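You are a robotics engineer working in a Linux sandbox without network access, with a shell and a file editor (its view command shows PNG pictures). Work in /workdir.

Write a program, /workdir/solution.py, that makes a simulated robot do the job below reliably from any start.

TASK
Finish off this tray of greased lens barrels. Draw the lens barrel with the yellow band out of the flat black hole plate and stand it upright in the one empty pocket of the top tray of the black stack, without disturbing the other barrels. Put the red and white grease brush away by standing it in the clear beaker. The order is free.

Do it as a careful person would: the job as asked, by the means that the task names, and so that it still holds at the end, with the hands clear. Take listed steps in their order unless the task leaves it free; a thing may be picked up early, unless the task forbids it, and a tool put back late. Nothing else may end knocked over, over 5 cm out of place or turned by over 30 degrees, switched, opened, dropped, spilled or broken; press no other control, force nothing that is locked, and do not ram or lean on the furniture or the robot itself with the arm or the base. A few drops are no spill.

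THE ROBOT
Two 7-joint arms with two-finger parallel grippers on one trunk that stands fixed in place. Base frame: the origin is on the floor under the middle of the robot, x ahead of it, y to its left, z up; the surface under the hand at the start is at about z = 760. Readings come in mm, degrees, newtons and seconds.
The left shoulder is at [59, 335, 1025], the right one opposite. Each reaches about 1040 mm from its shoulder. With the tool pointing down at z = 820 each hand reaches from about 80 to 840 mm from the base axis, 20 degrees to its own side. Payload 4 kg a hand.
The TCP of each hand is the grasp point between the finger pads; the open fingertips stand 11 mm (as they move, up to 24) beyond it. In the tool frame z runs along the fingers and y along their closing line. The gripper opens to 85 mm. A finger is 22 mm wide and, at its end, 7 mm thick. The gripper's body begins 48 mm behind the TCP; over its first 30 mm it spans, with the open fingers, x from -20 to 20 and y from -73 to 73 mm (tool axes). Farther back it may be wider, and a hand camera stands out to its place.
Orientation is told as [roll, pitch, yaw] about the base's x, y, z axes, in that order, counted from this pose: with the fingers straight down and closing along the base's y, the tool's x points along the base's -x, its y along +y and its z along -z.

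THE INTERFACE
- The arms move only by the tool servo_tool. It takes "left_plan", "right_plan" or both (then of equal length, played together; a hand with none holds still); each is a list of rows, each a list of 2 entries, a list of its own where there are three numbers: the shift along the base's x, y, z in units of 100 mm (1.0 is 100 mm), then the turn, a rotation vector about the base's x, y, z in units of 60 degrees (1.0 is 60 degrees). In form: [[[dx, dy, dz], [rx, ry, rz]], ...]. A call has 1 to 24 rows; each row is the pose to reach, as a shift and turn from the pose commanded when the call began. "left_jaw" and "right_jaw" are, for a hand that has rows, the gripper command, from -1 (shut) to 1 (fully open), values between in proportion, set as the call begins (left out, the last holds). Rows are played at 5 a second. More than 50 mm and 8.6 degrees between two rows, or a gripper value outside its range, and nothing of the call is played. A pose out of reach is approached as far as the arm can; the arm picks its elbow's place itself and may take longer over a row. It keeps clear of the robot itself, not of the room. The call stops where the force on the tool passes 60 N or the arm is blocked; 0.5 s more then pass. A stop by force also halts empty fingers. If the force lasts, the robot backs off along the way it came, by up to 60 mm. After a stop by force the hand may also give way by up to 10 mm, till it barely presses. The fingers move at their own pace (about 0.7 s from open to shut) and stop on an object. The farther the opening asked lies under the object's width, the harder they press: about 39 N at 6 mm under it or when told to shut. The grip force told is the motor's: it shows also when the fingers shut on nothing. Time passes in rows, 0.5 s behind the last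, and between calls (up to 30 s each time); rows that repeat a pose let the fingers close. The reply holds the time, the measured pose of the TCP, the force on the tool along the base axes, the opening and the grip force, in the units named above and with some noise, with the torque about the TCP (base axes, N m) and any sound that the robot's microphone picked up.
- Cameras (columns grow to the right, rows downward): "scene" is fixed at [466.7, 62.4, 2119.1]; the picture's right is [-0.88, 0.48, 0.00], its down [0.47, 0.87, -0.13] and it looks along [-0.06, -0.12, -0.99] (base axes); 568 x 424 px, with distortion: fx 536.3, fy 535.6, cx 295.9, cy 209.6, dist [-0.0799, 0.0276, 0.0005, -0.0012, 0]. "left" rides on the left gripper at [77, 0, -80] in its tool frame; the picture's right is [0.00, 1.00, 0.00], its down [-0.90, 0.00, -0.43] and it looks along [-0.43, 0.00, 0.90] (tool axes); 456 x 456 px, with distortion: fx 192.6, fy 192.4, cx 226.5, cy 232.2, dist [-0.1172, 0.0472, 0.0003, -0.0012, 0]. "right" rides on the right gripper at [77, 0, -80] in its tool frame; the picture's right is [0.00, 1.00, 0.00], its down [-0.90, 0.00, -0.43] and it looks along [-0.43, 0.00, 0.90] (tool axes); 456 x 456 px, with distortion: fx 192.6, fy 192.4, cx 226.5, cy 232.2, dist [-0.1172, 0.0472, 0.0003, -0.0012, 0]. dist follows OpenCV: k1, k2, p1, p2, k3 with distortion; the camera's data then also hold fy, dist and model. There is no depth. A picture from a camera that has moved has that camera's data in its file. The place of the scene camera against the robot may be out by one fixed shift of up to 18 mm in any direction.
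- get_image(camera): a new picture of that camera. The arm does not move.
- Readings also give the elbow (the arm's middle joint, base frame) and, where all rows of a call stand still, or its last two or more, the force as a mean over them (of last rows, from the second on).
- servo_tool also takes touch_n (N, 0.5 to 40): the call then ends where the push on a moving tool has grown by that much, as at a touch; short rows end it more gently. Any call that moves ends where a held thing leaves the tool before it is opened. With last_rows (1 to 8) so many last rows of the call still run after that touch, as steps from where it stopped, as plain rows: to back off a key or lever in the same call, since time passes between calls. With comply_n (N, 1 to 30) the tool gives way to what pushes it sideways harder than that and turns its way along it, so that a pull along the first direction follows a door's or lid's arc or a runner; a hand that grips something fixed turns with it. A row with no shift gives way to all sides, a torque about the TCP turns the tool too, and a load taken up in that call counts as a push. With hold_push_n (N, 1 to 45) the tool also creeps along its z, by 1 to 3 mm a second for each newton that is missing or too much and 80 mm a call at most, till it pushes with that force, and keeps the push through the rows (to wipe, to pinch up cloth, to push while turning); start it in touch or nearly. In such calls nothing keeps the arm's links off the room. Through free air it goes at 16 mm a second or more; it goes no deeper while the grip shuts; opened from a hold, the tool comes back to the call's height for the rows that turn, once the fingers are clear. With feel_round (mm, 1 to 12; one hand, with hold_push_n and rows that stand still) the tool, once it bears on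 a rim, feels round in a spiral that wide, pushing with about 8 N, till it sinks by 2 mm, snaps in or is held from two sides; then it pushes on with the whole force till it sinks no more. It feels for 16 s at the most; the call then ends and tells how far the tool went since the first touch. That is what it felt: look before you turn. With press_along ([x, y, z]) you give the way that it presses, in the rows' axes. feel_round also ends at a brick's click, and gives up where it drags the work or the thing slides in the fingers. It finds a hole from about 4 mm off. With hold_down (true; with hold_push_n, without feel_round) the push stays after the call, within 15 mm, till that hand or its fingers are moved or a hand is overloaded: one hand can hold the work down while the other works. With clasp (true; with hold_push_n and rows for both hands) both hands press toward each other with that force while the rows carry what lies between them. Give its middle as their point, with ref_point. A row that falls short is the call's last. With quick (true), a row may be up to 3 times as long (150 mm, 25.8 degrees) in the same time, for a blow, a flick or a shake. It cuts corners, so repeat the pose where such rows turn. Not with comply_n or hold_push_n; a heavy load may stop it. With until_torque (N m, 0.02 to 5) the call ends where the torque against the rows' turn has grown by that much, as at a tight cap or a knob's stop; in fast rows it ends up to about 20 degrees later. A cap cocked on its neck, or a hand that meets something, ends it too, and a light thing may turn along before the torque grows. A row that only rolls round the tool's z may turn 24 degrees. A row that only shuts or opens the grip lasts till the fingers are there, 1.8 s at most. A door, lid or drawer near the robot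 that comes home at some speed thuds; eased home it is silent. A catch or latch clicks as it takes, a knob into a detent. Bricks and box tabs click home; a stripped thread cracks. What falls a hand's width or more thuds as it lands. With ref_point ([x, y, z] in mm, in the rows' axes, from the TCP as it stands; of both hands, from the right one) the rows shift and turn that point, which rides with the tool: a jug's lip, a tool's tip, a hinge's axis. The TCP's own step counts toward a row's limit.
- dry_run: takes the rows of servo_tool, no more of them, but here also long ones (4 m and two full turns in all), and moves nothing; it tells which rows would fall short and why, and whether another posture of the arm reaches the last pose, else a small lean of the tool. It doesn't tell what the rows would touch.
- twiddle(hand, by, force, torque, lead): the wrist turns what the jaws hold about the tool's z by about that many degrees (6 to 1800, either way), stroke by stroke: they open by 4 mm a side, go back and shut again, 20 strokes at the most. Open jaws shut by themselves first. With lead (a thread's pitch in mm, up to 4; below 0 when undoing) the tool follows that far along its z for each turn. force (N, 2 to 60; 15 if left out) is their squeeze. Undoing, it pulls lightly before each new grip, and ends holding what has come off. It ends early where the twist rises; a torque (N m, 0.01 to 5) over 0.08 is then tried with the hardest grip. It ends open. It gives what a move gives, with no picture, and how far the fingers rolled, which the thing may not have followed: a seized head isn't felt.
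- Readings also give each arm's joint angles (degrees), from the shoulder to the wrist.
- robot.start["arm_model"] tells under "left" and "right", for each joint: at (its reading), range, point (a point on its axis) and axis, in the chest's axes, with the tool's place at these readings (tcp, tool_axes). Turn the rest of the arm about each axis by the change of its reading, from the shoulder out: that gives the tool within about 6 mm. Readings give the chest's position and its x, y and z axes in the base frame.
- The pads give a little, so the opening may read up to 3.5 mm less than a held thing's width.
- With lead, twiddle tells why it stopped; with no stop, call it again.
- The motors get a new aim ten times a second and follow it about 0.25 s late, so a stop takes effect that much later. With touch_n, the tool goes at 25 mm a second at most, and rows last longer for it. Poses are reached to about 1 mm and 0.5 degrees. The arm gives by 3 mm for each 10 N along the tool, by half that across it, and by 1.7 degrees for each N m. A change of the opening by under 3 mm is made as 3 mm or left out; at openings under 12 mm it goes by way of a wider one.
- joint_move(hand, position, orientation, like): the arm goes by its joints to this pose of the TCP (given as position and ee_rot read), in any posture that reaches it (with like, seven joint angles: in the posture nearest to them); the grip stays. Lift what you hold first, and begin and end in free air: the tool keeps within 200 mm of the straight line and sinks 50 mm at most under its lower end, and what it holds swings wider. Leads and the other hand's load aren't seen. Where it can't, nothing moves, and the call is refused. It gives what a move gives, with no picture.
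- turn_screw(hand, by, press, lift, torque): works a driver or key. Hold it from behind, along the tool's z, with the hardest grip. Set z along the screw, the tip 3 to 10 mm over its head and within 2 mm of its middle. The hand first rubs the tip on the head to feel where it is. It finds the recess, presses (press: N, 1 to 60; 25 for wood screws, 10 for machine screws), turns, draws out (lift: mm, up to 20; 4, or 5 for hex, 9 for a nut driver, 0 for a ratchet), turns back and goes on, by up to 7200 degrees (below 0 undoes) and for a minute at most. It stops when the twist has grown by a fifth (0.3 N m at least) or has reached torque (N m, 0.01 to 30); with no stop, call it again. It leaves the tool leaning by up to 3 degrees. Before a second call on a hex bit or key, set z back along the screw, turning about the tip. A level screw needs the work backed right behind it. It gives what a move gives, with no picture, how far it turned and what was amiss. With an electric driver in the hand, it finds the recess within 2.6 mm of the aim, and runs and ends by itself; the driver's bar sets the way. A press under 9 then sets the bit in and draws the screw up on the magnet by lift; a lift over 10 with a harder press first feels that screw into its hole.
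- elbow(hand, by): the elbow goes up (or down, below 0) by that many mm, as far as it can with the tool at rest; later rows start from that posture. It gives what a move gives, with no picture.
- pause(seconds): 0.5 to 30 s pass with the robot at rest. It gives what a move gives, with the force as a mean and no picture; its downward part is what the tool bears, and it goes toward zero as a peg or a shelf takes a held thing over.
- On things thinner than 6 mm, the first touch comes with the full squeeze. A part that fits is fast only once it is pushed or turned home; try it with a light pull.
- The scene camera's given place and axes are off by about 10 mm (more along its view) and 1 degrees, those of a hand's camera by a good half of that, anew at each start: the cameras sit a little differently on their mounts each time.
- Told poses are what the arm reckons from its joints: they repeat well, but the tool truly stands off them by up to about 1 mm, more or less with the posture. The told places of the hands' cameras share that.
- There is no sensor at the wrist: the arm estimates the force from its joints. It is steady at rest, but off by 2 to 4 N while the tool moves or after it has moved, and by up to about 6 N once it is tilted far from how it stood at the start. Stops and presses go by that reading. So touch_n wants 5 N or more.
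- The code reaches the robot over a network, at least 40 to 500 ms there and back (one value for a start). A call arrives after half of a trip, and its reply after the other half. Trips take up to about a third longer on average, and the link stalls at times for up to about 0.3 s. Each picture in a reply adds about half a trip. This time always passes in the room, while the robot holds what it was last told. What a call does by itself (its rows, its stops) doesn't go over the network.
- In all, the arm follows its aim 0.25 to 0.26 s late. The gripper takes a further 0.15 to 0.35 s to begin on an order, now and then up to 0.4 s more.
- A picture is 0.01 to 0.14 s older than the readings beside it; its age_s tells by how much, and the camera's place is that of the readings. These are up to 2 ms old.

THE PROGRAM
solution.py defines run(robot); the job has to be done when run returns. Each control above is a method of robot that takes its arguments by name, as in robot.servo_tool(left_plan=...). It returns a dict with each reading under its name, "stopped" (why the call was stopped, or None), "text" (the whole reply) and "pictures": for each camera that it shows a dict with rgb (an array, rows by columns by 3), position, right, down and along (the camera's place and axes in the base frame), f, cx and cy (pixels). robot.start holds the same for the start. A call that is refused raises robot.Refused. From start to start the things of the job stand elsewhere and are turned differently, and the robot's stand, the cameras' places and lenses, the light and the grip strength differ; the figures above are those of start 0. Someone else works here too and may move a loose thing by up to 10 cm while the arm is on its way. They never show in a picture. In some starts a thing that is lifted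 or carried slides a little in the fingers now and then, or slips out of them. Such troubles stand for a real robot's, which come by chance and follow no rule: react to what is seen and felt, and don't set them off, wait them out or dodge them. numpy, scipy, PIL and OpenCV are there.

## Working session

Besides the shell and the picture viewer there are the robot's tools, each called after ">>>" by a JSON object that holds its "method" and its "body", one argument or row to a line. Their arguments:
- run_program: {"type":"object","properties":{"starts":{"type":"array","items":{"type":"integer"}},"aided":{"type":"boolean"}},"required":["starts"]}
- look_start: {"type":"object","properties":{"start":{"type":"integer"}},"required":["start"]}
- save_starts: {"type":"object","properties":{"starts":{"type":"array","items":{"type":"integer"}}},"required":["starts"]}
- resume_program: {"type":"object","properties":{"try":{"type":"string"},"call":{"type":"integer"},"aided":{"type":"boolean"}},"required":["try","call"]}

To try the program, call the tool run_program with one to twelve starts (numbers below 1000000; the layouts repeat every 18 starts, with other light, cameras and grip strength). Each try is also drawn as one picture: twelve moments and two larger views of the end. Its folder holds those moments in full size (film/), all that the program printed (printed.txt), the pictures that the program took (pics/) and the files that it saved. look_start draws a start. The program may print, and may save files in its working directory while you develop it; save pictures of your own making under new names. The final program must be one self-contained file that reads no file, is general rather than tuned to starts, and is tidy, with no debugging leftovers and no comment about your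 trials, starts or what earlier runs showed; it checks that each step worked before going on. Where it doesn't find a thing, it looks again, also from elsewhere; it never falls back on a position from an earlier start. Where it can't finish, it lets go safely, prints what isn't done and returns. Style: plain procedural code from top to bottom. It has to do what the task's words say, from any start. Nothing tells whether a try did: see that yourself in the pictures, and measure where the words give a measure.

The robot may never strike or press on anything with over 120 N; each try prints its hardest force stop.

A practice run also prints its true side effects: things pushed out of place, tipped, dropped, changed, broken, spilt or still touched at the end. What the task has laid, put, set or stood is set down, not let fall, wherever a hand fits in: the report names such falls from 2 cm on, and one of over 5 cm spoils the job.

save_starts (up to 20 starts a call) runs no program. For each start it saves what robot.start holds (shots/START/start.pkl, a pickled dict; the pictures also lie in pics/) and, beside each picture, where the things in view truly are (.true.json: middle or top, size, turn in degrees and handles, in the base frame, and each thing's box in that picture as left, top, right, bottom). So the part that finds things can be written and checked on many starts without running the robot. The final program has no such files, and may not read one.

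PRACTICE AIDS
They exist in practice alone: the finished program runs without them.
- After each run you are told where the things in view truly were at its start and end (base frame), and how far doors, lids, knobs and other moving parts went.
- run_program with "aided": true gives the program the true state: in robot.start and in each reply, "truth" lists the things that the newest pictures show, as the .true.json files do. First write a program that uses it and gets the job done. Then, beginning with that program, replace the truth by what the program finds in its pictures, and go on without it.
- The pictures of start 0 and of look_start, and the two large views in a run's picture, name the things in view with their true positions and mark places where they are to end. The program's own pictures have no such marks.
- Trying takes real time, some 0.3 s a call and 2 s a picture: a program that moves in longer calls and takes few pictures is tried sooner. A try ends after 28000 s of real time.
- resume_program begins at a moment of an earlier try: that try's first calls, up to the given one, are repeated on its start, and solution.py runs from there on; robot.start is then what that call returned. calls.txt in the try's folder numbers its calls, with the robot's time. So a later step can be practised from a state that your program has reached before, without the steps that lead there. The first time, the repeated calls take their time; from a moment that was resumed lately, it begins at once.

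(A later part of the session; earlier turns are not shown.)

```bash
cd /workdir && ls && cat p_head.py p_cam.py p_cal.py
```

```text
aid1.py
aid2.py
aid3.py
aid4.py
base.py
cams.py
dev.py
lsheet.py
mounts.pkl
p_cal.py
p_cam.py
p_head.py
p_see1.py
p_see2.py
p_see3.py
pics
runs
sheet.py
shots
solution.py
start0
t_bar.py
t_cal.py
t_col.py
t_find.py
t_grip.py
t_hand.py
t_lag.py
t_plan.py
t_plan2.py
t_prof.py
t_ring.py
t_ring2.py
t_syn.py
tab.py
v
from itertools import combinations, product

import cv2
import numpy as np
from scipy.optimize import least_squares
from scipy.spatial.transform import Rotation

UP = np.array([0.0, 0.0, 1.0])
FINGER_ROW = 252
TABLE, MAT = 760.0, 772.0
TRAY_TOP, POCKET_DEPTH, POCKET_RADIUS = 872.0, 18.0, 14.0
BARREL_HALF, BARREL_RADIUS, LENS_RADIUS, BAND_MIDDLE = 18.0, 12.0, 10.7, 7.0
BEAKER_RIM, BEAKER_RADIUS = 854.0, 34.5
def unit(v):
    v = np.asarray(v, float)
    return v / np.maximum(np.linalg.norm(v, axis=-1, keepdims=True), 1e-9)


def heading(degrees):
    a = np.radians(degrees)
    return np.stack([np.cos(a), np.sin(a), np.zeros_like(a)], -1)


def bearing(v):
    return np.degrees(np.arctan2(v[1], v[0]))


def at_height(point, z):
    return np.array([point[0], point[1], z], float)


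def camera(pic, mount=np.zeros(6)):
    """A picture with its colour maps and its pose, corrected by the mount's error (shift, turn)."""
    axes = Rotation.from_matrix(np.column_stack([pic["right"], pic["down"], pic["along"]])).as_matrix()
    r, g, b = cv2.split(np.asarray(pic["rgb"], np.float32))
    top = np.maximum(np.maximum(r, g), b)
    return {
        "pic": pic,
        "place": np.array(pic["position"], float) + axes @ mount[:3],
        "axes": axes @ Rotation.from_rotvec(mount[3:], degrees=True).as_matrix(),
        "lens": np.array([[pic["f"], 0, pic["cx"]], [0, pic["fy"], pic["cy"]], [0, 0, 1.0]]),
        "dist": np.array(pic["dist"], float),
        "light": np.log(0.3 * r + 0.45 * g + 0.25 * b + 12),
        "bright": np.sqrt(0.6 * r + 0.3 * g + 0.1 * b),
        "yellow": np.clip((np.minimum(r, g) - b - 2) / (top + 15) / 0.35, 0, 1),
        "red": np.clip((r - np.maximum(g, b) - 2 * np.maximum(g - b - 5, 0)) / (top + 15), 0, 1),
        "white": np.clip(np.minimum(np.minimum(r, g), b) / 200, 0, 1),
        "glass": np.clip((b - 1.3 * np.maximum(r - b, 0) - 25) / 45, 0, 1),
        "dark": np.clip((90 - top) / 50, 0, 1),
    }


def project(cam, points):
    """Pixels of points in the base frame; points out of sight get (-99, -99)."""
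    q = ((points - cam["place"]) @ cam["axes"]).astype(np.float32)
    depth = np.maximum(q[..., 2], 1e-3)
    x, y = q[..., 0] / depth, q[..., 1] / depth
    seen = (q[..., 2] > 1) & (x * x + y * y < 3.2)
    r2 = np.minimum(x * x + y * y, 3.2)
    k1, k2, p1, p2, k3 = cam["dist"].tolist()
    (fx, _, cx), (_, fy, cy), _ = cam["lens"].tolist()
    radial = 1 + r2 * (k1 + r2 * (k2 + r2 * k3))
    u = (x * radial + 2 * p1 * x * y + p2 * (r2 + 2 * x * x)) * fx + cx
    v = (y * radial + p1 * (r2 + 2 * y * y) + 2 * p2 * x * y) * fy + cy
    return np.where(seen[..., None], np.stack([u, v], -1), np.float32(-99))


def in_sight(pixels):
    """Whether pixels of a hand camera lie in the picture and clear of the fingers."""
    return (pixels[..., 0] > 1) & (pixels[..., 0] < 454) & (pixels[..., 1] > 1) & (pixels[..., 1] < FINGER_ROW)


def rays(cam, pixels):
    flat = cv2.undistortPointsIter(np.asarray(pixels, float).reshape(-1, 1, 2), cam["lens"], cam["dist"],
                                   None, None, (cv2.TERM_CRITERIA_COUNT, 30, 0)).reshape(-1, 2)
    return unit(np.column_stack([flat, np.ones(len(flat))]) @ cam["axes"].T)


def sample(cam, colour, points):
    """A colour map at points of the base frame, which come as (n, m, 3)."""
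    return cv2.remap(cam[colour], project(cam, points), None, cv2.INTER_LINEAR)


def plan_view(cam, colour, centre, half, step):
    """A colour map as seen from straight above on the level of centre; rows run along x."""
    ticks = np.arange(-half, half + step / 2, step)
    points = centre + np.stack(np.meshgrid(ticks, ticks, [0.0], indexing="ij"), -1)[:, :, 0]
    pixels = project(cam, points)
    return cv2.remap(cam[colour], pixels, None, cv2.INTER_LINEAR, borderMode=cv2.BORDER_REPLICATE), in_sight(pixels), points


def best_fit(score, start, spread, rounds=10, count=80):
    """The values near start that get the highest score, by a shrinking random search."""
    rng = np.random.default_rng(0)
    mean, spread = np.array(start, float), np.array(spread, float)
    for _ in range(rounds):
        noise = rng.normal(size=(count // 2, len(mean)))
        tries = mean + np.vstack([noise, -noise]) * spread
        best = tries[np.argsort(-score(tries))[:count // 6]]
        mean, spread = best.mean(0), 0.4 * spread + 0.6 * best.std(0)
    return mean, score(mean[None])[0]
def track_features(cams, centre):
    """Corners on the bench, matched between the plan views of several pictures."""
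    half, patch, reach = 260, 12, 22
    flats = []
    for cam in cams:
        flat, seen, points = plan_view(cam, "bright", centre, half, 1.0)
        seen &= unit(cam["place"] - points)[..., 2] > 0.6
        seen = cv2.erode(seen.astype(np.uint8), np.ones((2 * patch + 3,) * 2), borderValue=0)
        flats.append((cv2.GaussianBlur(flat, (0, 0), 1.0), seen))
    tracks = []
    taken = np.ones_like(flats[0][1])
    for i, (flat, seen) in enumerate(flats[:-1]):
        corners = cv2.goodFeaturesToTrack(flat, 120, 0.004, 9, mask=seen & taken, blockSize=7)
        for col, row in ([] if corners is None else corners.reshape(-1, 2).astype(int)):
            model = flat[row - patch:row + patch + 1, col - patch:col + patch + 1]
            track = [(i, row, col)]
            for j, (other, other_seen) in enumerate(flats):
                top, left = row - patch - reach, col - patch - reach
                if j == i or min(top, left) < 0 or max(top, left) + 2 * (patch + reach) > 2 * half or not other_seen[row, col]:
                    continue
                area = other[top:top + 2 * (patch + reach) + 1, left:left + 2 * (patch + reach) + 1]
                fit = cv2.matchTemplate(area, model, cv2.TM_CCOEFF_NORMED)
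                a, b = np.unravel_index(fit.argmax(), fit.shape)
                if fit[a, b] < 0.88 or min(a, b) == 0 or max(a, b) == 2 * reach or not other_seen[row + a - reach, col + b - reach]:
                    continue
                near = fit[a - 1:a + 2, b - 1:b + 2].astype(float)
                cross = (near[2, 2] + near[0, 0] - near[2, 0] - near[0, 2]) / 4
                bend = np.array([[near[2, 1] + near[0, 1] - 2 * near[1, 1], cross], [cross, near[1, 2] + near[1, 0] - 2 * near[1, 1]]])
                if np.linalg.eigvalsh(bend)[1] > -0.004:
                    continue
                step = -np.linalg.solve(bend, [(near[2, 1] - near[0, 1]) / 2, (near[1, 2] - near[1, 0]) / 2])
                track.append((j, row + a - reach + step[0], col + b - reach + step[1]))
            if len(track) >= 3:
                tracks.append(track)
                for _, r, c in track:
                    cv2.circle(taken, (int(c), int(r)), 6, 0, -1)
    sights = np.zeros((len(tracks), len(cams), 3))
    for k, track in enumerate(tracks):
        for j, row, col in track:
            spot = centre + [row - half, col - half, 0]
            sights[k, j] = unit(spot - cams[j]["place"]) @ cams[j]["axes"]
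    return sights


def fit_mount(cams, sights, start):
    """The mount's error that makes the rays of each feature meet."""
    places = np.array([cam["place"] for cam in cams])
    axes = np.array([cam["axes"] for cam in cams])
    used = np.linalg.norm(sights, axis=2) > 0

    def misses(params, weight):
        turn = Rotation.from_rotvec(params[3:6], degrees=True).as_matrix()
        origin = places + axes @ params[:3] + params[6:].reshape(-1, 3)
        d = np.einsum("jab,kjb->kja", axes @ turn, sights)
        across = (np.eye(3) - d[..., :, None] * d[..., None, :]) * weight[..., None, None]
        point = np.linalg.solve(across.sum(1) + 1e-9 * np.eye(3), np.einsum("kjab,jb->ka", across, origin)[..., None])[..., 0]
        off = point[:, None] - origin
        depth = (off * d).sum(2, keepdims=True)
        return (off - d * depth) * 280 / np.maximum(depth, 50), point

    spread = np.r_[5.0, 5.0, 7.0, [0.5] * 3, [0.2] * (3 * len(cams))]
    params = np.r_[start, np.zeros(3 * len(cams))]
    weight = used * 1.0
    for soft in (3.0, 2.0, 1.0, 0.6, 0.4, 0.4):
        miss, point = misses(params, weight)
        level = (point[:, 2] > 750) & (point[:, 2] < 790)
        weight = used * np.where(level, 1.0, 0.01)[:, None] / (1 + (np.linalg.norm(miss, axis=2) / soft) ** 2) ** 2
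        root = np.sqrt(weight)[..., None]
        params = least_squares(lambda p: np.r_[(misses(p, weight)[0] * root)[used].ravel() / 0.25, p / spread],
                               params, method="lm", max_nfev=3 * (len(params) + 1)).x
    miss, point = misses(params, weight)
    good = used & (np.linalg.norm(miss, axis=2) < 0.8)
    good &= (good.sum(1) >= 3)[:, None]
    return params[:6], good.sum(0), point[good.any(1)], params[6:]
```

```bash
cd /workdir && cat p_see1.py p_see2.py p_see3.py
```

```text
def barrel_surface():
    """Even samples of a barrel about its middle, axis z: colour, level, weight, points, normals, area."""
    parts = []
    for colour, level, weight, low, high, radius, count in [
            ("yellow", 0.4, 2.0, 2.0, 12.0, BARREL_RADIUS, 170),
            ("dark", 0.6, 0.7, 12.5, 17.5, BARREL_RADIUS - 0.5, 60),
            ("dark", 0.75, 0.5, -16.0, 1.0, BARREL_RADIUS - 1.0, 90),
            ("glass", 0.5, 1.2, BARREL_HALF, BARREL_HALF, LENS_RADIUS, 110)]:
        share = (np.arange(count) + 0.5) / count
        out = heading(137.508 * np.arange(count))
        if high > low:
            points, normals, area = radius * out + np.outer(low + share * (high - low), UP), out, 2 * radius * (high - low)
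        else:
            points, normals, area = radius * np.sqrt(share)[:, None] * out + high * UP, np.tile(UP, (count, 1)), radius ** 2
        parts.append((colour, level, weight, points, normals, area / count / 100))
    return parts


BARREL_SURFACE = barrel_surface()


def barrel_match(cams, centres, axes):
    """For each pose: how well the barrel's parts show their colours, and how much of each is seen."""
    axes = unit(axes)
    side = unit(np.cross(axes, [0.58, 0.57, -0.58]))
    frames = np.stack([side, np.cross(axes, side), axes], 1)
    shown = np.zeros((len(centres), len(BARREL_SURFACE)))
    area = shown + 1e-9
    for cam in cams:
        sight = np.einsum("nab,nb->na", frames, unit(cam["place"] - centres))
        for i, (colour, _, _, points, normals, patch) in enumerate(BARREL_SURFACE):
            facing = np.maximum(sight @ normals.T, 0) * patch
            shown[:, i] += (facing * sample(cam, colour, centres[:, None] + points @ frames)).sum(1)
            area[:, i] += facing.sum(1)
    return shown / area, area / len(cams)


def barrel_score(cams, centres, axes):
    shown, area = barrel_match(cams, centres, axes)
    level, weight = np.array([part[1:3] for part in BARREL_SURFACE]).T
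    return ((shown - level) * weight * area).sum(1)


def blobs(mask):
    """The pixels of each patch of a mask, above the fingers."""
    count, labels = cv2.connectedComponents(mask[:FINGER_ROW + 10].astype(np.uint8))
    found = [np.argwhere(labels == i)[:, ::-1].astype(float) for i in range(1, count)]
    return [pixels for pixels in found if len(pixels) >= 6]


def meet(cam_a, rays_a, cam_b, rays_b):
    """Where pairs of rays come nearest to each other, and by how much they miss."""
    gap, cos = cam_b["place"] - cam_a["place"], (rays_a * rays_b).sum(-1)
    on_a, on_b = rays_a @ gap, rays_b @ gap
    sin2 = np.maximum(1 - cos ** 2, 1e-4)
    a = cam_a["place"] + rays_a * ((on_a - cos * on_b) / sin2)[..., None]
    b = cam_b["place"] + rays_b * ((cos * on_a - on_b) / sin2)[..., None]
    return (a + b) / 2, np.linalg.norm(a - b, axis=-1)


def band_spots(cams):
    """Places over the bench where two pictures agree on a small yellow patch beside something dark."""
    sights = []
    for cam in cams:
        beside_dark = cv2.dilate(cam["dark"], np.ones((7, 7))) > 0.6
        patches = [p for p in blobs(cv2.blur(cam["yellow"], (2, 2)) > 0.55) if np.ptp(p, axis=0).max() < 48
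                   and beside_dark[tuple(p.T[::-1].astype(int))].mean() > 0.4]
        sights.append([rays(cam, p.mean(0))[0] for p in patches])
    spots = []
    for i, j in combinations(range(len(cams)), 2):
        for ray_a, ray_b in product(sights[i], sights[j]):
            spot, miss = meet(cams[i], ray_a, cams[j], ray_b)
            if miss < 14 and TABLE - 10 < spot[2] < TRAY_TOP + 55 and all(np.linalg.norm(spot - s) > 12 for s in spots):
                spots.append(spot)
    return spots


def shows_barrel(cam, centre, axis):
    band, _, body, _ = barrel_match([cam], centre[None], axis[None])[0][0]
    return band > 0.42 and body > 0.5


def fit_barrel(cams, centre, axis, shift, turn):
    """The pose near the given one that suits the pictures best: middle, axis, score."""
    best, score = best_fit(lambda q: barrel_score(cams, q[:, :3] - BAND_MIDDLE * unit(q[:, 3:]), q[:, 3:]),
                           np.r_[centre + BAND_MIDDLE * axis, axis], np.r_[np.ones(3) * shift, np.ones(3) * turn], 12)
    return best[:3] - BAND_MIDDLE * unit(best[3:]), unit(best[3:]), score


def find_barrel(cams):
    """The banded barrel's middle and its axis toward the lens, however it stands or lies; None if not seen."""
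    axes = np.repeat(np.vstack([UP, -UP, heading(np.arange(0, 360, 30))]), 30, axis=0)
    jitter = np.random.default_rng(0).normal(size=axes.shape) * 4
    found = []
    for spot in band_spots(cams):
        seeing = [cam for cam in cams if in_sight(project(cam, spot))] or cams
        centres = spot - 8 * np.mean([unit(cam["place"] - spot) for cam in seeing], 0) + jitter - BAND_MIDDLE * axes
        scores = barrel_score(seeing, centres, axes).reshape(-1, 30)
        for k in np.argsort(-scores.max(1))[:3]:
            start = 30 * k + scores[k].argmax()
            centre, axis, score = fit_barrel(seeing, centres[start], axes[start], 3, 0.2)
            clear = [cam for cam in seeing if shows_barrel(cam, centre, axis)]
            if len(clear) >= 2:
                found.append((score * len(seeing), centre, axis, clear))
    if not found:
        return None
    _, centre, axis, clear = max(found, key=lambda f: f[0])
    if abs(axis[2]) > 0.97:
        return fit_barrel(clear, centre, UP * np.sign(axis[2]), 1.5, 0)[:2]
    if abs(axis[2]) < 0.2:
        return fit_barrel(clear, centre, unit(axis * [1, 1, 0]), 1.5, np.array([0.08, 0.08, 0]))[:2]
    return fit_barrel(clear, centre, axis, 1.5, 0.08)[:2]
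# A ring to look for: its colour map, its radius, its kind and the contrast that counts as faint.
LENS = ("light", 11.3, "light disc", 0.03)
HOLE = ("red", 10.5, "light disc", 0.01)
POCKET = ("light", POCKET_RADIUS - 0.3, "dark disc", 0.015)
RIM = ("light", BEAKER_RADIUS, "dark line", 0.004)


def ring_votes(cams, ring, centre, half, step):
    """How well the pictures show a level ring about each point of a square, and those points."""
    colour, radius, kind, faint = ring
    edge = int(radius / step) + 3
    x, y = np.mgrid[-edge:edge + 1, -edge:edge + 1] * step
    line = np.maximum(1 - np.abs(np.hypot(x, y) - radius) / step, 0)
    line /= line.sum()
    angle = np.arctan2(y, x) * (2 if kind == "dark line" else 1)
    votes = count = 0
    for cam in cams:
        flat, seen, points = plan_view(cam, colour, centre, (int(half / step) + edge) * step, step)
        a, b = np.gradient(cv2.GaussianBlur(flat, (0, 0), 1.2 / step), step)
        if kind == "dark line":
            (xx, xy), yy = np.gradient(a, step), np.gradient(b, step, axis=1)
            a, b = (xx - yy) * (xx + yy > 0), 2 * xy * (xx + yy > 0)
        weight = seen * (-1 if kind == "light disc" else 1) / (np.hypot(a, b) + faint)
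        votes = votes + cv2.filter2D(a * weight, -1, line * np.cos(angle)) + cv2.filter2D(b * weight, -1, line * np.sin(angle))
        count = count + cv2.filter2D(seen * 1.0, -1, line)
    inner = np.s_[edge:-edge, edge:-edge]
    return votes[inner] / np.maximum(count[inner], 0.85 * min(len(cams), 2)), points[inner]


def find_rings(cams, ring, centre, half, least):
    """The middles of all such rings on the level of centre, the clearest first."""
    votes, points = ring_votes(cams, ring, centre, half, 1.25)
    peaks = (votes >= cv2.dilate(votes, np.ones((19, 19)))) & (votes > least)
    return points[peaks][np.argsort(-votes[peaks])]


def measure_ring(cams, ring, near):
    """The exact middle of the ring near a point, and how clear it is."""
    votes, points = ring_votes(cams, ring, near, 6.0, 0.4)
    weight = np.maximum(votes - votes.max() + 0.08, 0)
    return (points * weight[..., None]).sum((0, 1)) / weight.sum(), votes.max()
# Stretches of the brush from its handle's tip: colour map, from, to, weight on the brush, weight beside it.
BRUSH_STRIPES = [("red", 2, 8, 1.0, -1.0), ("red", 11, 91, -0.3, 0.0), ("white", 11, 91, 0.3, -0.3),
                 ("red", 94, 148, 1.0, -1.0), ("red", 86, 92, -1.0, 0.0), ("red", 150, 158, -1.0, 0.0),
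                 ("yellow", 193, 209, 0.6, -0.6), ("yellow", 184, 191, -0.6, 0.0)]
BRUSH_GRIP = 122.0


def brush_match(cams, grips, axes):
    """For each pose: the colour of each stretch on the brush and beside it."""
    axes = unit(axes)
    shown = np.zeros((2, len(grips), len(BRUSH_STRIPES)))
    for cam in cams:
        side = unit(np.cross(axes, cam["place"] - grips))
        for i, (colour, first, last, _, _) in enumerate(BRUSH_STRIPES):
            line = grips[:, None] + np.linspace(first, last, 12)[:, None] * axes[:, None] - BRUSH_GRIP * axes[:, None]
            across = [sample(cam, colour, line + off * side[:, None]).mean(1) for off in (-2, 0, 2, -7, 7)]
            shown[:, :, i] += np.mean(across[:3], 0), np.mean(across[3:], 0)
    return shown / len(cams)


def brush_score(cams, grips, axes):
    first, last, on, beside = np.array([stripe[1:] for stripe in BRUSH_STRIPES]).T
    shown = brush_match(cams, grips, axes)
    return (shown[0] * on + shown[1] * beside) @ (last - first + 8) / 100


def shows_brush(cam, grip, axis):
    on, beside = brush_match([cam], grip[None], axis[None])[:, 0]
    return on[3] > 0.25 and on[3] - beside[3] > 0.06 and on[1] < 0.6 * on[3] and (on[2] > 0.4 or on[6] > 0.4)


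def fit_brush(cams, grip, axis, shift, turn):
    """The pose near the given one that suits the pictures best: grip point, axis, score."""
    best, score = best_fit(lambda q: brush_score(cams, q[:, :3], q[:, 3:]),
                           np.r_[grip, axis], np.r_[np.ones(3) * shift, np.ones(3) * turn], 12)
    return best[:3], unit(best[3:]), score


def find_brush(cams):
    """The brush's grip point and its axis toward the bristles, however it lies or leans; None if not seen."""
    sights = []
    for cam in cams:
        ridge = cv2.morphologyEx(cv2.GaussianBlur(cam["red"], (0, 0), 0.7), cv2.MORPH_TOPHAT, np.ones((13, 13)))
        sights.append([])
        for pixels in blobs((ridge > 0.07) & (ridge > 0.45 * cv2.dilate(ridge, np.ones((7, 7)))) & (cam["red"] > 0.25)):
            middle = pixels.mean(0)
            _, spread, ways = np.linalg.svd(pixels - middle, full_matrices=False)
            reach = (pixels - middle) @ ways[0]
            if spread[0] > 2.5 * spread[1] and np.ptp(reach) > 10:
                sights[-1].append(rays(cam, middle + np.outer([reach.min(), reach.max()], ways[0])))
    guesses = []
    for i, j in combinations(range(len(cams)), 2):
        for rays_a, rays_b, order in product(sights[i], sights[j], (1, -1)):
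            ends, miss = meet(cams[i], rays_a, cams[j], rays_b[::order])
            if miss.max() < 7 and 40 < np.linalg.norm(ends[1] - ends[0]) < 72 and TABLE - 15 < ends[:, 2].mean() < 950:
                guesses += [np.r_[ends.mean(0), way * unit(ends[1] - ends[0])] for way in (1, -1)]
    if not guesses:
        return None
    guesses = np.array(guesses)
    found = []
    for guess in guesses[np.argsort(-brush_score(cams, guesses[:, :3], guesses[:, 3:]))[:6]]:
        grip, axis, score = fit_brush(cams, guess[:3], guess[3:], 2.5, 0.06)
        if sum(shows_brush(cam, grip, axis) for cam in cams) >= 2:
            found.append((score, grip, axis))
    return max(found, key=lambda f: f[0])[1:] if found else None
```

```bash
cd /workdir && cat base.py aid2.py dev.py
```

```text
import numpy as np, cv2, pickle, time
from scipy.spatial.transform import Rotation as Rot
np.set_printoptions(precision=1, suppress=True, linewidth=200)
DOWN = np.diag([-1.0, 1.0, -1.0])
S = {}
LOG = []
def log(*a):
    with open('log.txt', 'a') as f: print(*a, file=f)
def pose(hand, r=None):
    r = r or S['r']
    return np.array(r[hand + '_position'], float), Rot.from_euler('xyz', r[hand + '_ee_rot'], degrees=True).as_matrix() @ DOWN
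def ori(yaw=0, pitch=0, roll=0):
    return Rot.from_euler('xyz', [roll, pitch, yaw], degrees=True).as_matrix() @ DOWN
MAIN = ['sample lens barrel', 'front right pocket', 'grease brush', 'beaker']
def take(r):
    for x in r.get('truth') or []:
        old = S.setdefault('T', {}).get(x['name'])
        c = x.get('centre', x.get('top'))
        if x['name'] in MAIN and old and (np.linalg.norm(np.subtract(c, old.get('centre', old.get('top')))) > 1.5 or old.get('tilt') != x.get('tilt')):
            log('    T', x['name'], c, x.get('yaw'), x.get('tilt'))
        S['T'][x['name']] = x
def move(robot, hand, p, R=None, gap=None, step=40, hold=1, **kw):
    p0, R0 = pose(hand)
    R = R0 if R is None else R
    d = np.array(p, float) - p0
    w = Rot.from_matrix(R @ R0.T).as_rotvec(degrees=True)
    n = int(max(1, np.ceil(np.linalg.norm(d) / step), np.ceil(np.linalg.norm(w) / 8)))
    if n > 23:
        move(robot, hand, p0 + d / 2, Rot.from_rotvec(w / 2, degrees=True).as_matrix() @ R0, gap, step, 0, **kw)
        return move(robot, hand, p, R, None, step, hold, **kw)
    rows = [[list(d * (i + 1) / n / 100), list(w * (i + 1) / n / 60)] for i in range(n)]
    rows += [rows[-1]] * min(hold, 24 - n)
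    a = {hand + '_plan': rows}
    if gap is not None: a[hand + '_jaw'] = gap / 42.5 - 1
    S['r'] = r = robot.servo_tool(**a, **kw)
    log('move', hand, np.array(p), '->', r[hand + '_position'], r[hand + '_ee_rot'], 'gap', r[hand + '_finger_gap'], r[hand + '_grasp_force'], (r['stopped'] or '')[:150], 't', r['time_s'], np.array(r[hand+'_joint angles']).round(), [l[:150] for l in r['text'].split(chr(10)) if ':' not in l or 'reach' in l or 'sound' in l or 'heard' in l])
    take(r)
    return r
def snap(robot, cam, tag=''):
    r = robot.get_image(camera=cam)
    take(r)
    LOG.append(dict(tag=tag, cam=cam, pic=r['pictures'][cam], truth=r.get('truth'), state={k: v for k, v in S['r'].items() if k not in ('pictures', 'truth', 'arm_model')}))
    pickle.dump(LOG, open('log.pkl', 'wb'))
    log('  snap', len(LOG) - 1, cam, tag)
    return r
def truth(name):
    return S['T'].get(name)
def at(name):
    t = truth(name); return np.array(t.get('centre', t.get('top')), float)
def view(robot, hand, P, yaw, pitch, D, tag, side=0, up=15, gap=None):
    R = ori(yaw, pitch)
    d = np.array([-np.sin(np.radians(up)), side, np.cos(np.radians(up))])
    move(robot, hand, P - R @ (np.array([77, 0, -80.]) + D * d / np.linalg.norm(d)), R, gap=gap)
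    return snap(robot, hand, tag)
def barrel(robot):
    B = 'sample lens barrel'; K = 'front right pocket'
    P = at(B) * [1, 1, 0] + [20, 0, 774]
    for yaw, pitch, D in [(0, 0, 330), (60, -25, 300), (130, 0, 270), (70, 20, 270), (0, -25, 270)]:
        view(robot, 'left', P, yaw, pitch, D, 'cal')
    view(robot, 'left', at(K) + [60, 70, 20], 20, 0, 290, 'tray', up=20)
    view(robot, 'left', at(K) + [0, 0, 18], 0, 0, 180, 'pocket')
    for k in range(3):
        b = at(B)
        move(robot, 'left', [b[0], b[1], 950], ori(0), gap=40); snap(robot, 'left', 'over950')
        b = at(B)
        move(robot, 'left', [b[0], b[1], 850]); snap(robot, 'left', 'over850')
        b = at(B)
        move(robot, 'left', [b[0], b[1], 850])
        move(robot, 'left', [b[0], b[1], 817], touch_n=8); snap(robot, 'left', 'around')
        move(robot, 'left', pose('left')[0], gap=15, hold=5); snap(robot, 'left', 'gripped')
        move(robot, 'left', [b[0], b[1], 835], step=4); snap(robot, 'left', 'lifted')
        move(robot, 'left', [b[0], b[1], 950]); snap(robot, 'left', 'held')
        if S['r']['left_finger_gap'] > 20: break
        print('barrel lost', truth(B))
        if truth(B)['tilt'] > 10: return
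    k = at(K)
    move(robot, 'left', [k[0] + 40, k[1], 945]); snap(robot, 'left', 'heldpocket')
    k = at(K)
    move(robot, 'left', [k[0] + 30, k[1], 940]); snap(robot, 'left', 'heldpocket')
    off = at(B) - pose('left')[0]; k = at(K)
    if S['r']['left_finger_gap'] < 20:
        print('barrel lost later', truth(B)); return
    if np.linalg.norm(off - [0, 0, -27]) > 2 or truth(B)['tilt'] > 1: print('barrel slid', off, truth(B)['tilt'])
    move(robot, 'left', k - off + [0, 0, 42]); snap(robot, 'left', 'abovepocket')
    move(robot, 'left', k - off + [0, 0, 14], step=3, touch_n=6); snap(robot, 'left', 'seated')
    move(robot, 'left', pose('left')[0], gap=34, hold=5)
    move(robot, 'left', [k[0], k[1], 950]); snap(robot, 'left', 'done')
    view(robot, 'left', at(K) + [0, 0, 18], 0, -15, 200, 'done', gap=85)
def brush(robot):
    B = 'grease brush'
    def aim():
        t = truth(B); c = np.array(t['centre']); yaw = t['yaw']
        u = np.array([np.cos(np.radians(yaw)), np.sin(np.radians(yaw)), 0])
        return c + 17 * u, yaw - 180
    P = at(B) + [40, 20, 0]
    for yaw, pitch, D in [(0, 0, 330), (-60, -25, 300), (-120, 20, 270), (-180, 0, 270)]:
        view(robot, 'right', P, yaw, pitch, D, 'cal')
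    be = at('beaker'); az = np.degrees(np.arctan2(be[1] + 335, be[0] - 59)) + 10
    view(robot, 'right', be + [0, 0, 50], az - 180, 40, 330, 'beaker')
    view(robot, 'right', be + [0, 0, 50], az - 180, 50, 270, 'beaker', side=0.3)
    for k in range(3):
        g, yaw = aim()
        move(robot, 'right', [g[0], g[1], 920], ori(yaw), gap=22); snap(robot, 'right', 'over920')
        g, yaw = aim()
        move(robot, 'right', [g[0], g[1], 825], ori(yaw)); snap(robot, 'right', 'over825')
        g, yaw = aim()
        move(robot, 'right', [g[0], g[1], 825], ori(yaw))
        move(robot, 'right', [g[0], g[1], 778], step=3, touch_n=6)
        move(robot, 'right', pose('right')[0] + [0, 0, 2]); snap(robot, 'right', 'around')
        move(robot, 'right', pose('right')[0], gap=0, hold=5); snap(robot, 'right', 'gripped')
        move(robot, 'right', [g[0], g[1], 830], step=10); snap(robot, 'right', 'lifted')
        move(robot, 'right', [g[0], g[1], 980]); snap(robot, 'right', 'held')
        if S['r']['right_finger_gap'] > 4: break
        print('brush lost', truth(B))
    be = at('beaker'); az = np.degrees(np.arctan2(be[1] + 335, be[0] - 59)) + 10
    a = np.array([np.cos(np.radians(az)), np.sin(np.radians(az)), 0])
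    view(robot, 'right', be + [0, 0, 50], az - 180, 40, 300, 'heldbeaker', side=-0.3, up=10)
    view(robot, 'right', at('beaker') + [0, 0, 50], az - 180, 55, 300, 'heldbeaker', side=0.3, up=10)
    if S['r']['right_finger_gap'] < 4:
        print('brush lost later', truth(B)); return
    be = at('beaker')
    p, R = pose('right'); off = R.T @ (at(B) - p)
    if np.linalg.norm(off - [-17, 0, 22]) > 3 or abs(truth(B)['tilt'] - 55) > 2: print('brush slid', off, truth(B)['tilt'])
    foot = off - [105, 0, 0]
    move(robot, 'left', [500, 280, 1080], ori(60, 20)); view(robot, 'left', be + [0, 0, 60], 120, 65, 380, 'leftbeaker', up=10)
    R = ori(az + 180, 80)
    move(robot, 'right', be + [0, 0, 110] - R @ foot, R); snap(robot, 'right', 'abovebeaker'); snap(robot, 'left', 'abovebeaker'); snap(robot, 'scene', 'abovebeaker')
    be = at('beaker')
    move(robot, 'right', be + [0, 0, 110] - R @ foot, R)
    move(robot, 'right', be + [0, 0, 50] - R @ foot, R)
    R = ori(az + 180, 64)
    move(robot, 'right', be - 23 * a + [0, 0, 12] - R @ foot, R)
    move(robot, 'right', be - 23 * a + [0, 0, -5] - R @ foot, R, step=2, touch_n=5); snap(robot, 'right', 'seated')
    move(robot, 'right', pose('right')[0], gap=40, hold=5)
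    move(robot, 'right', pose('right')[0] - 80 * R[:, 2], gap=85); snap(robot, 'right', 'done'); snap(robot, 'left', 'done')
    t0 = truth(B)['tilt']
    take(robot.pause(seconds=20)); snap(robot, 'scene', 'done')
    print('brush', at(B) - at('beaker'), t0, truth(B)['tilt'], 'barrel', at('sample lens barrel') - at('front right pocket'))
def run(robot):
    S['r'] = robot.start
    take(robot.start)
    pickle.dump(robot.start, open('start.pkl', 'wb'))
    first = {n: at(n) for n in MAIN}
    move(robot, 'right', [380, -340, 1100])
    barrel(robot)
    move(robot, 'left', [380, 340, 1100], ori(0), gap=85)
    brush(robot)
    print({n: at(n) - first[n] for n in MAIN[1::2]})
import pickle,glob,sys,time
for f in ['p_head','p_cam','p_cal']+sorted(g[:-3] for g in glob.glob('p_see*.py')): exec(open(f+'.py').read())
np.set_printoptions(precision=1,suppress=True,linewidth=200)
DOWN=np.diag([-1.,1,-1])
def load(d): return pickle.load(open(d+'/log.pkl','rb'))
def tru(e,n):
    t=[t for t in e['truth'] or [] if t['name']==n]
    return t[0] if t else None
def tat(e,n):
    t=tru(e,n); return None if t is None else np.array(t.get('centre',t.get('top')),float)
def mk(e,mount=None): return camera(e['pic'],np.zeros(6) if mount is None else mount)
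def tool(e):
    st=e['state'];h=e['cam'];return np.array(st[h+'_position']),Rotation.from_euler('xyz',st[h+'_ee_rot'],degrees=True).as_matrix()@DOWN
def pick(L,cam,*tags): return [e for e in L if e['cam']==cam and e['tag'] in tags]
RUNS=sorted(glob.glob('runs/00[67]_*'))
try: M=pickle.load(open('mounts.pkl','rb'))
except Exception: M={}
```

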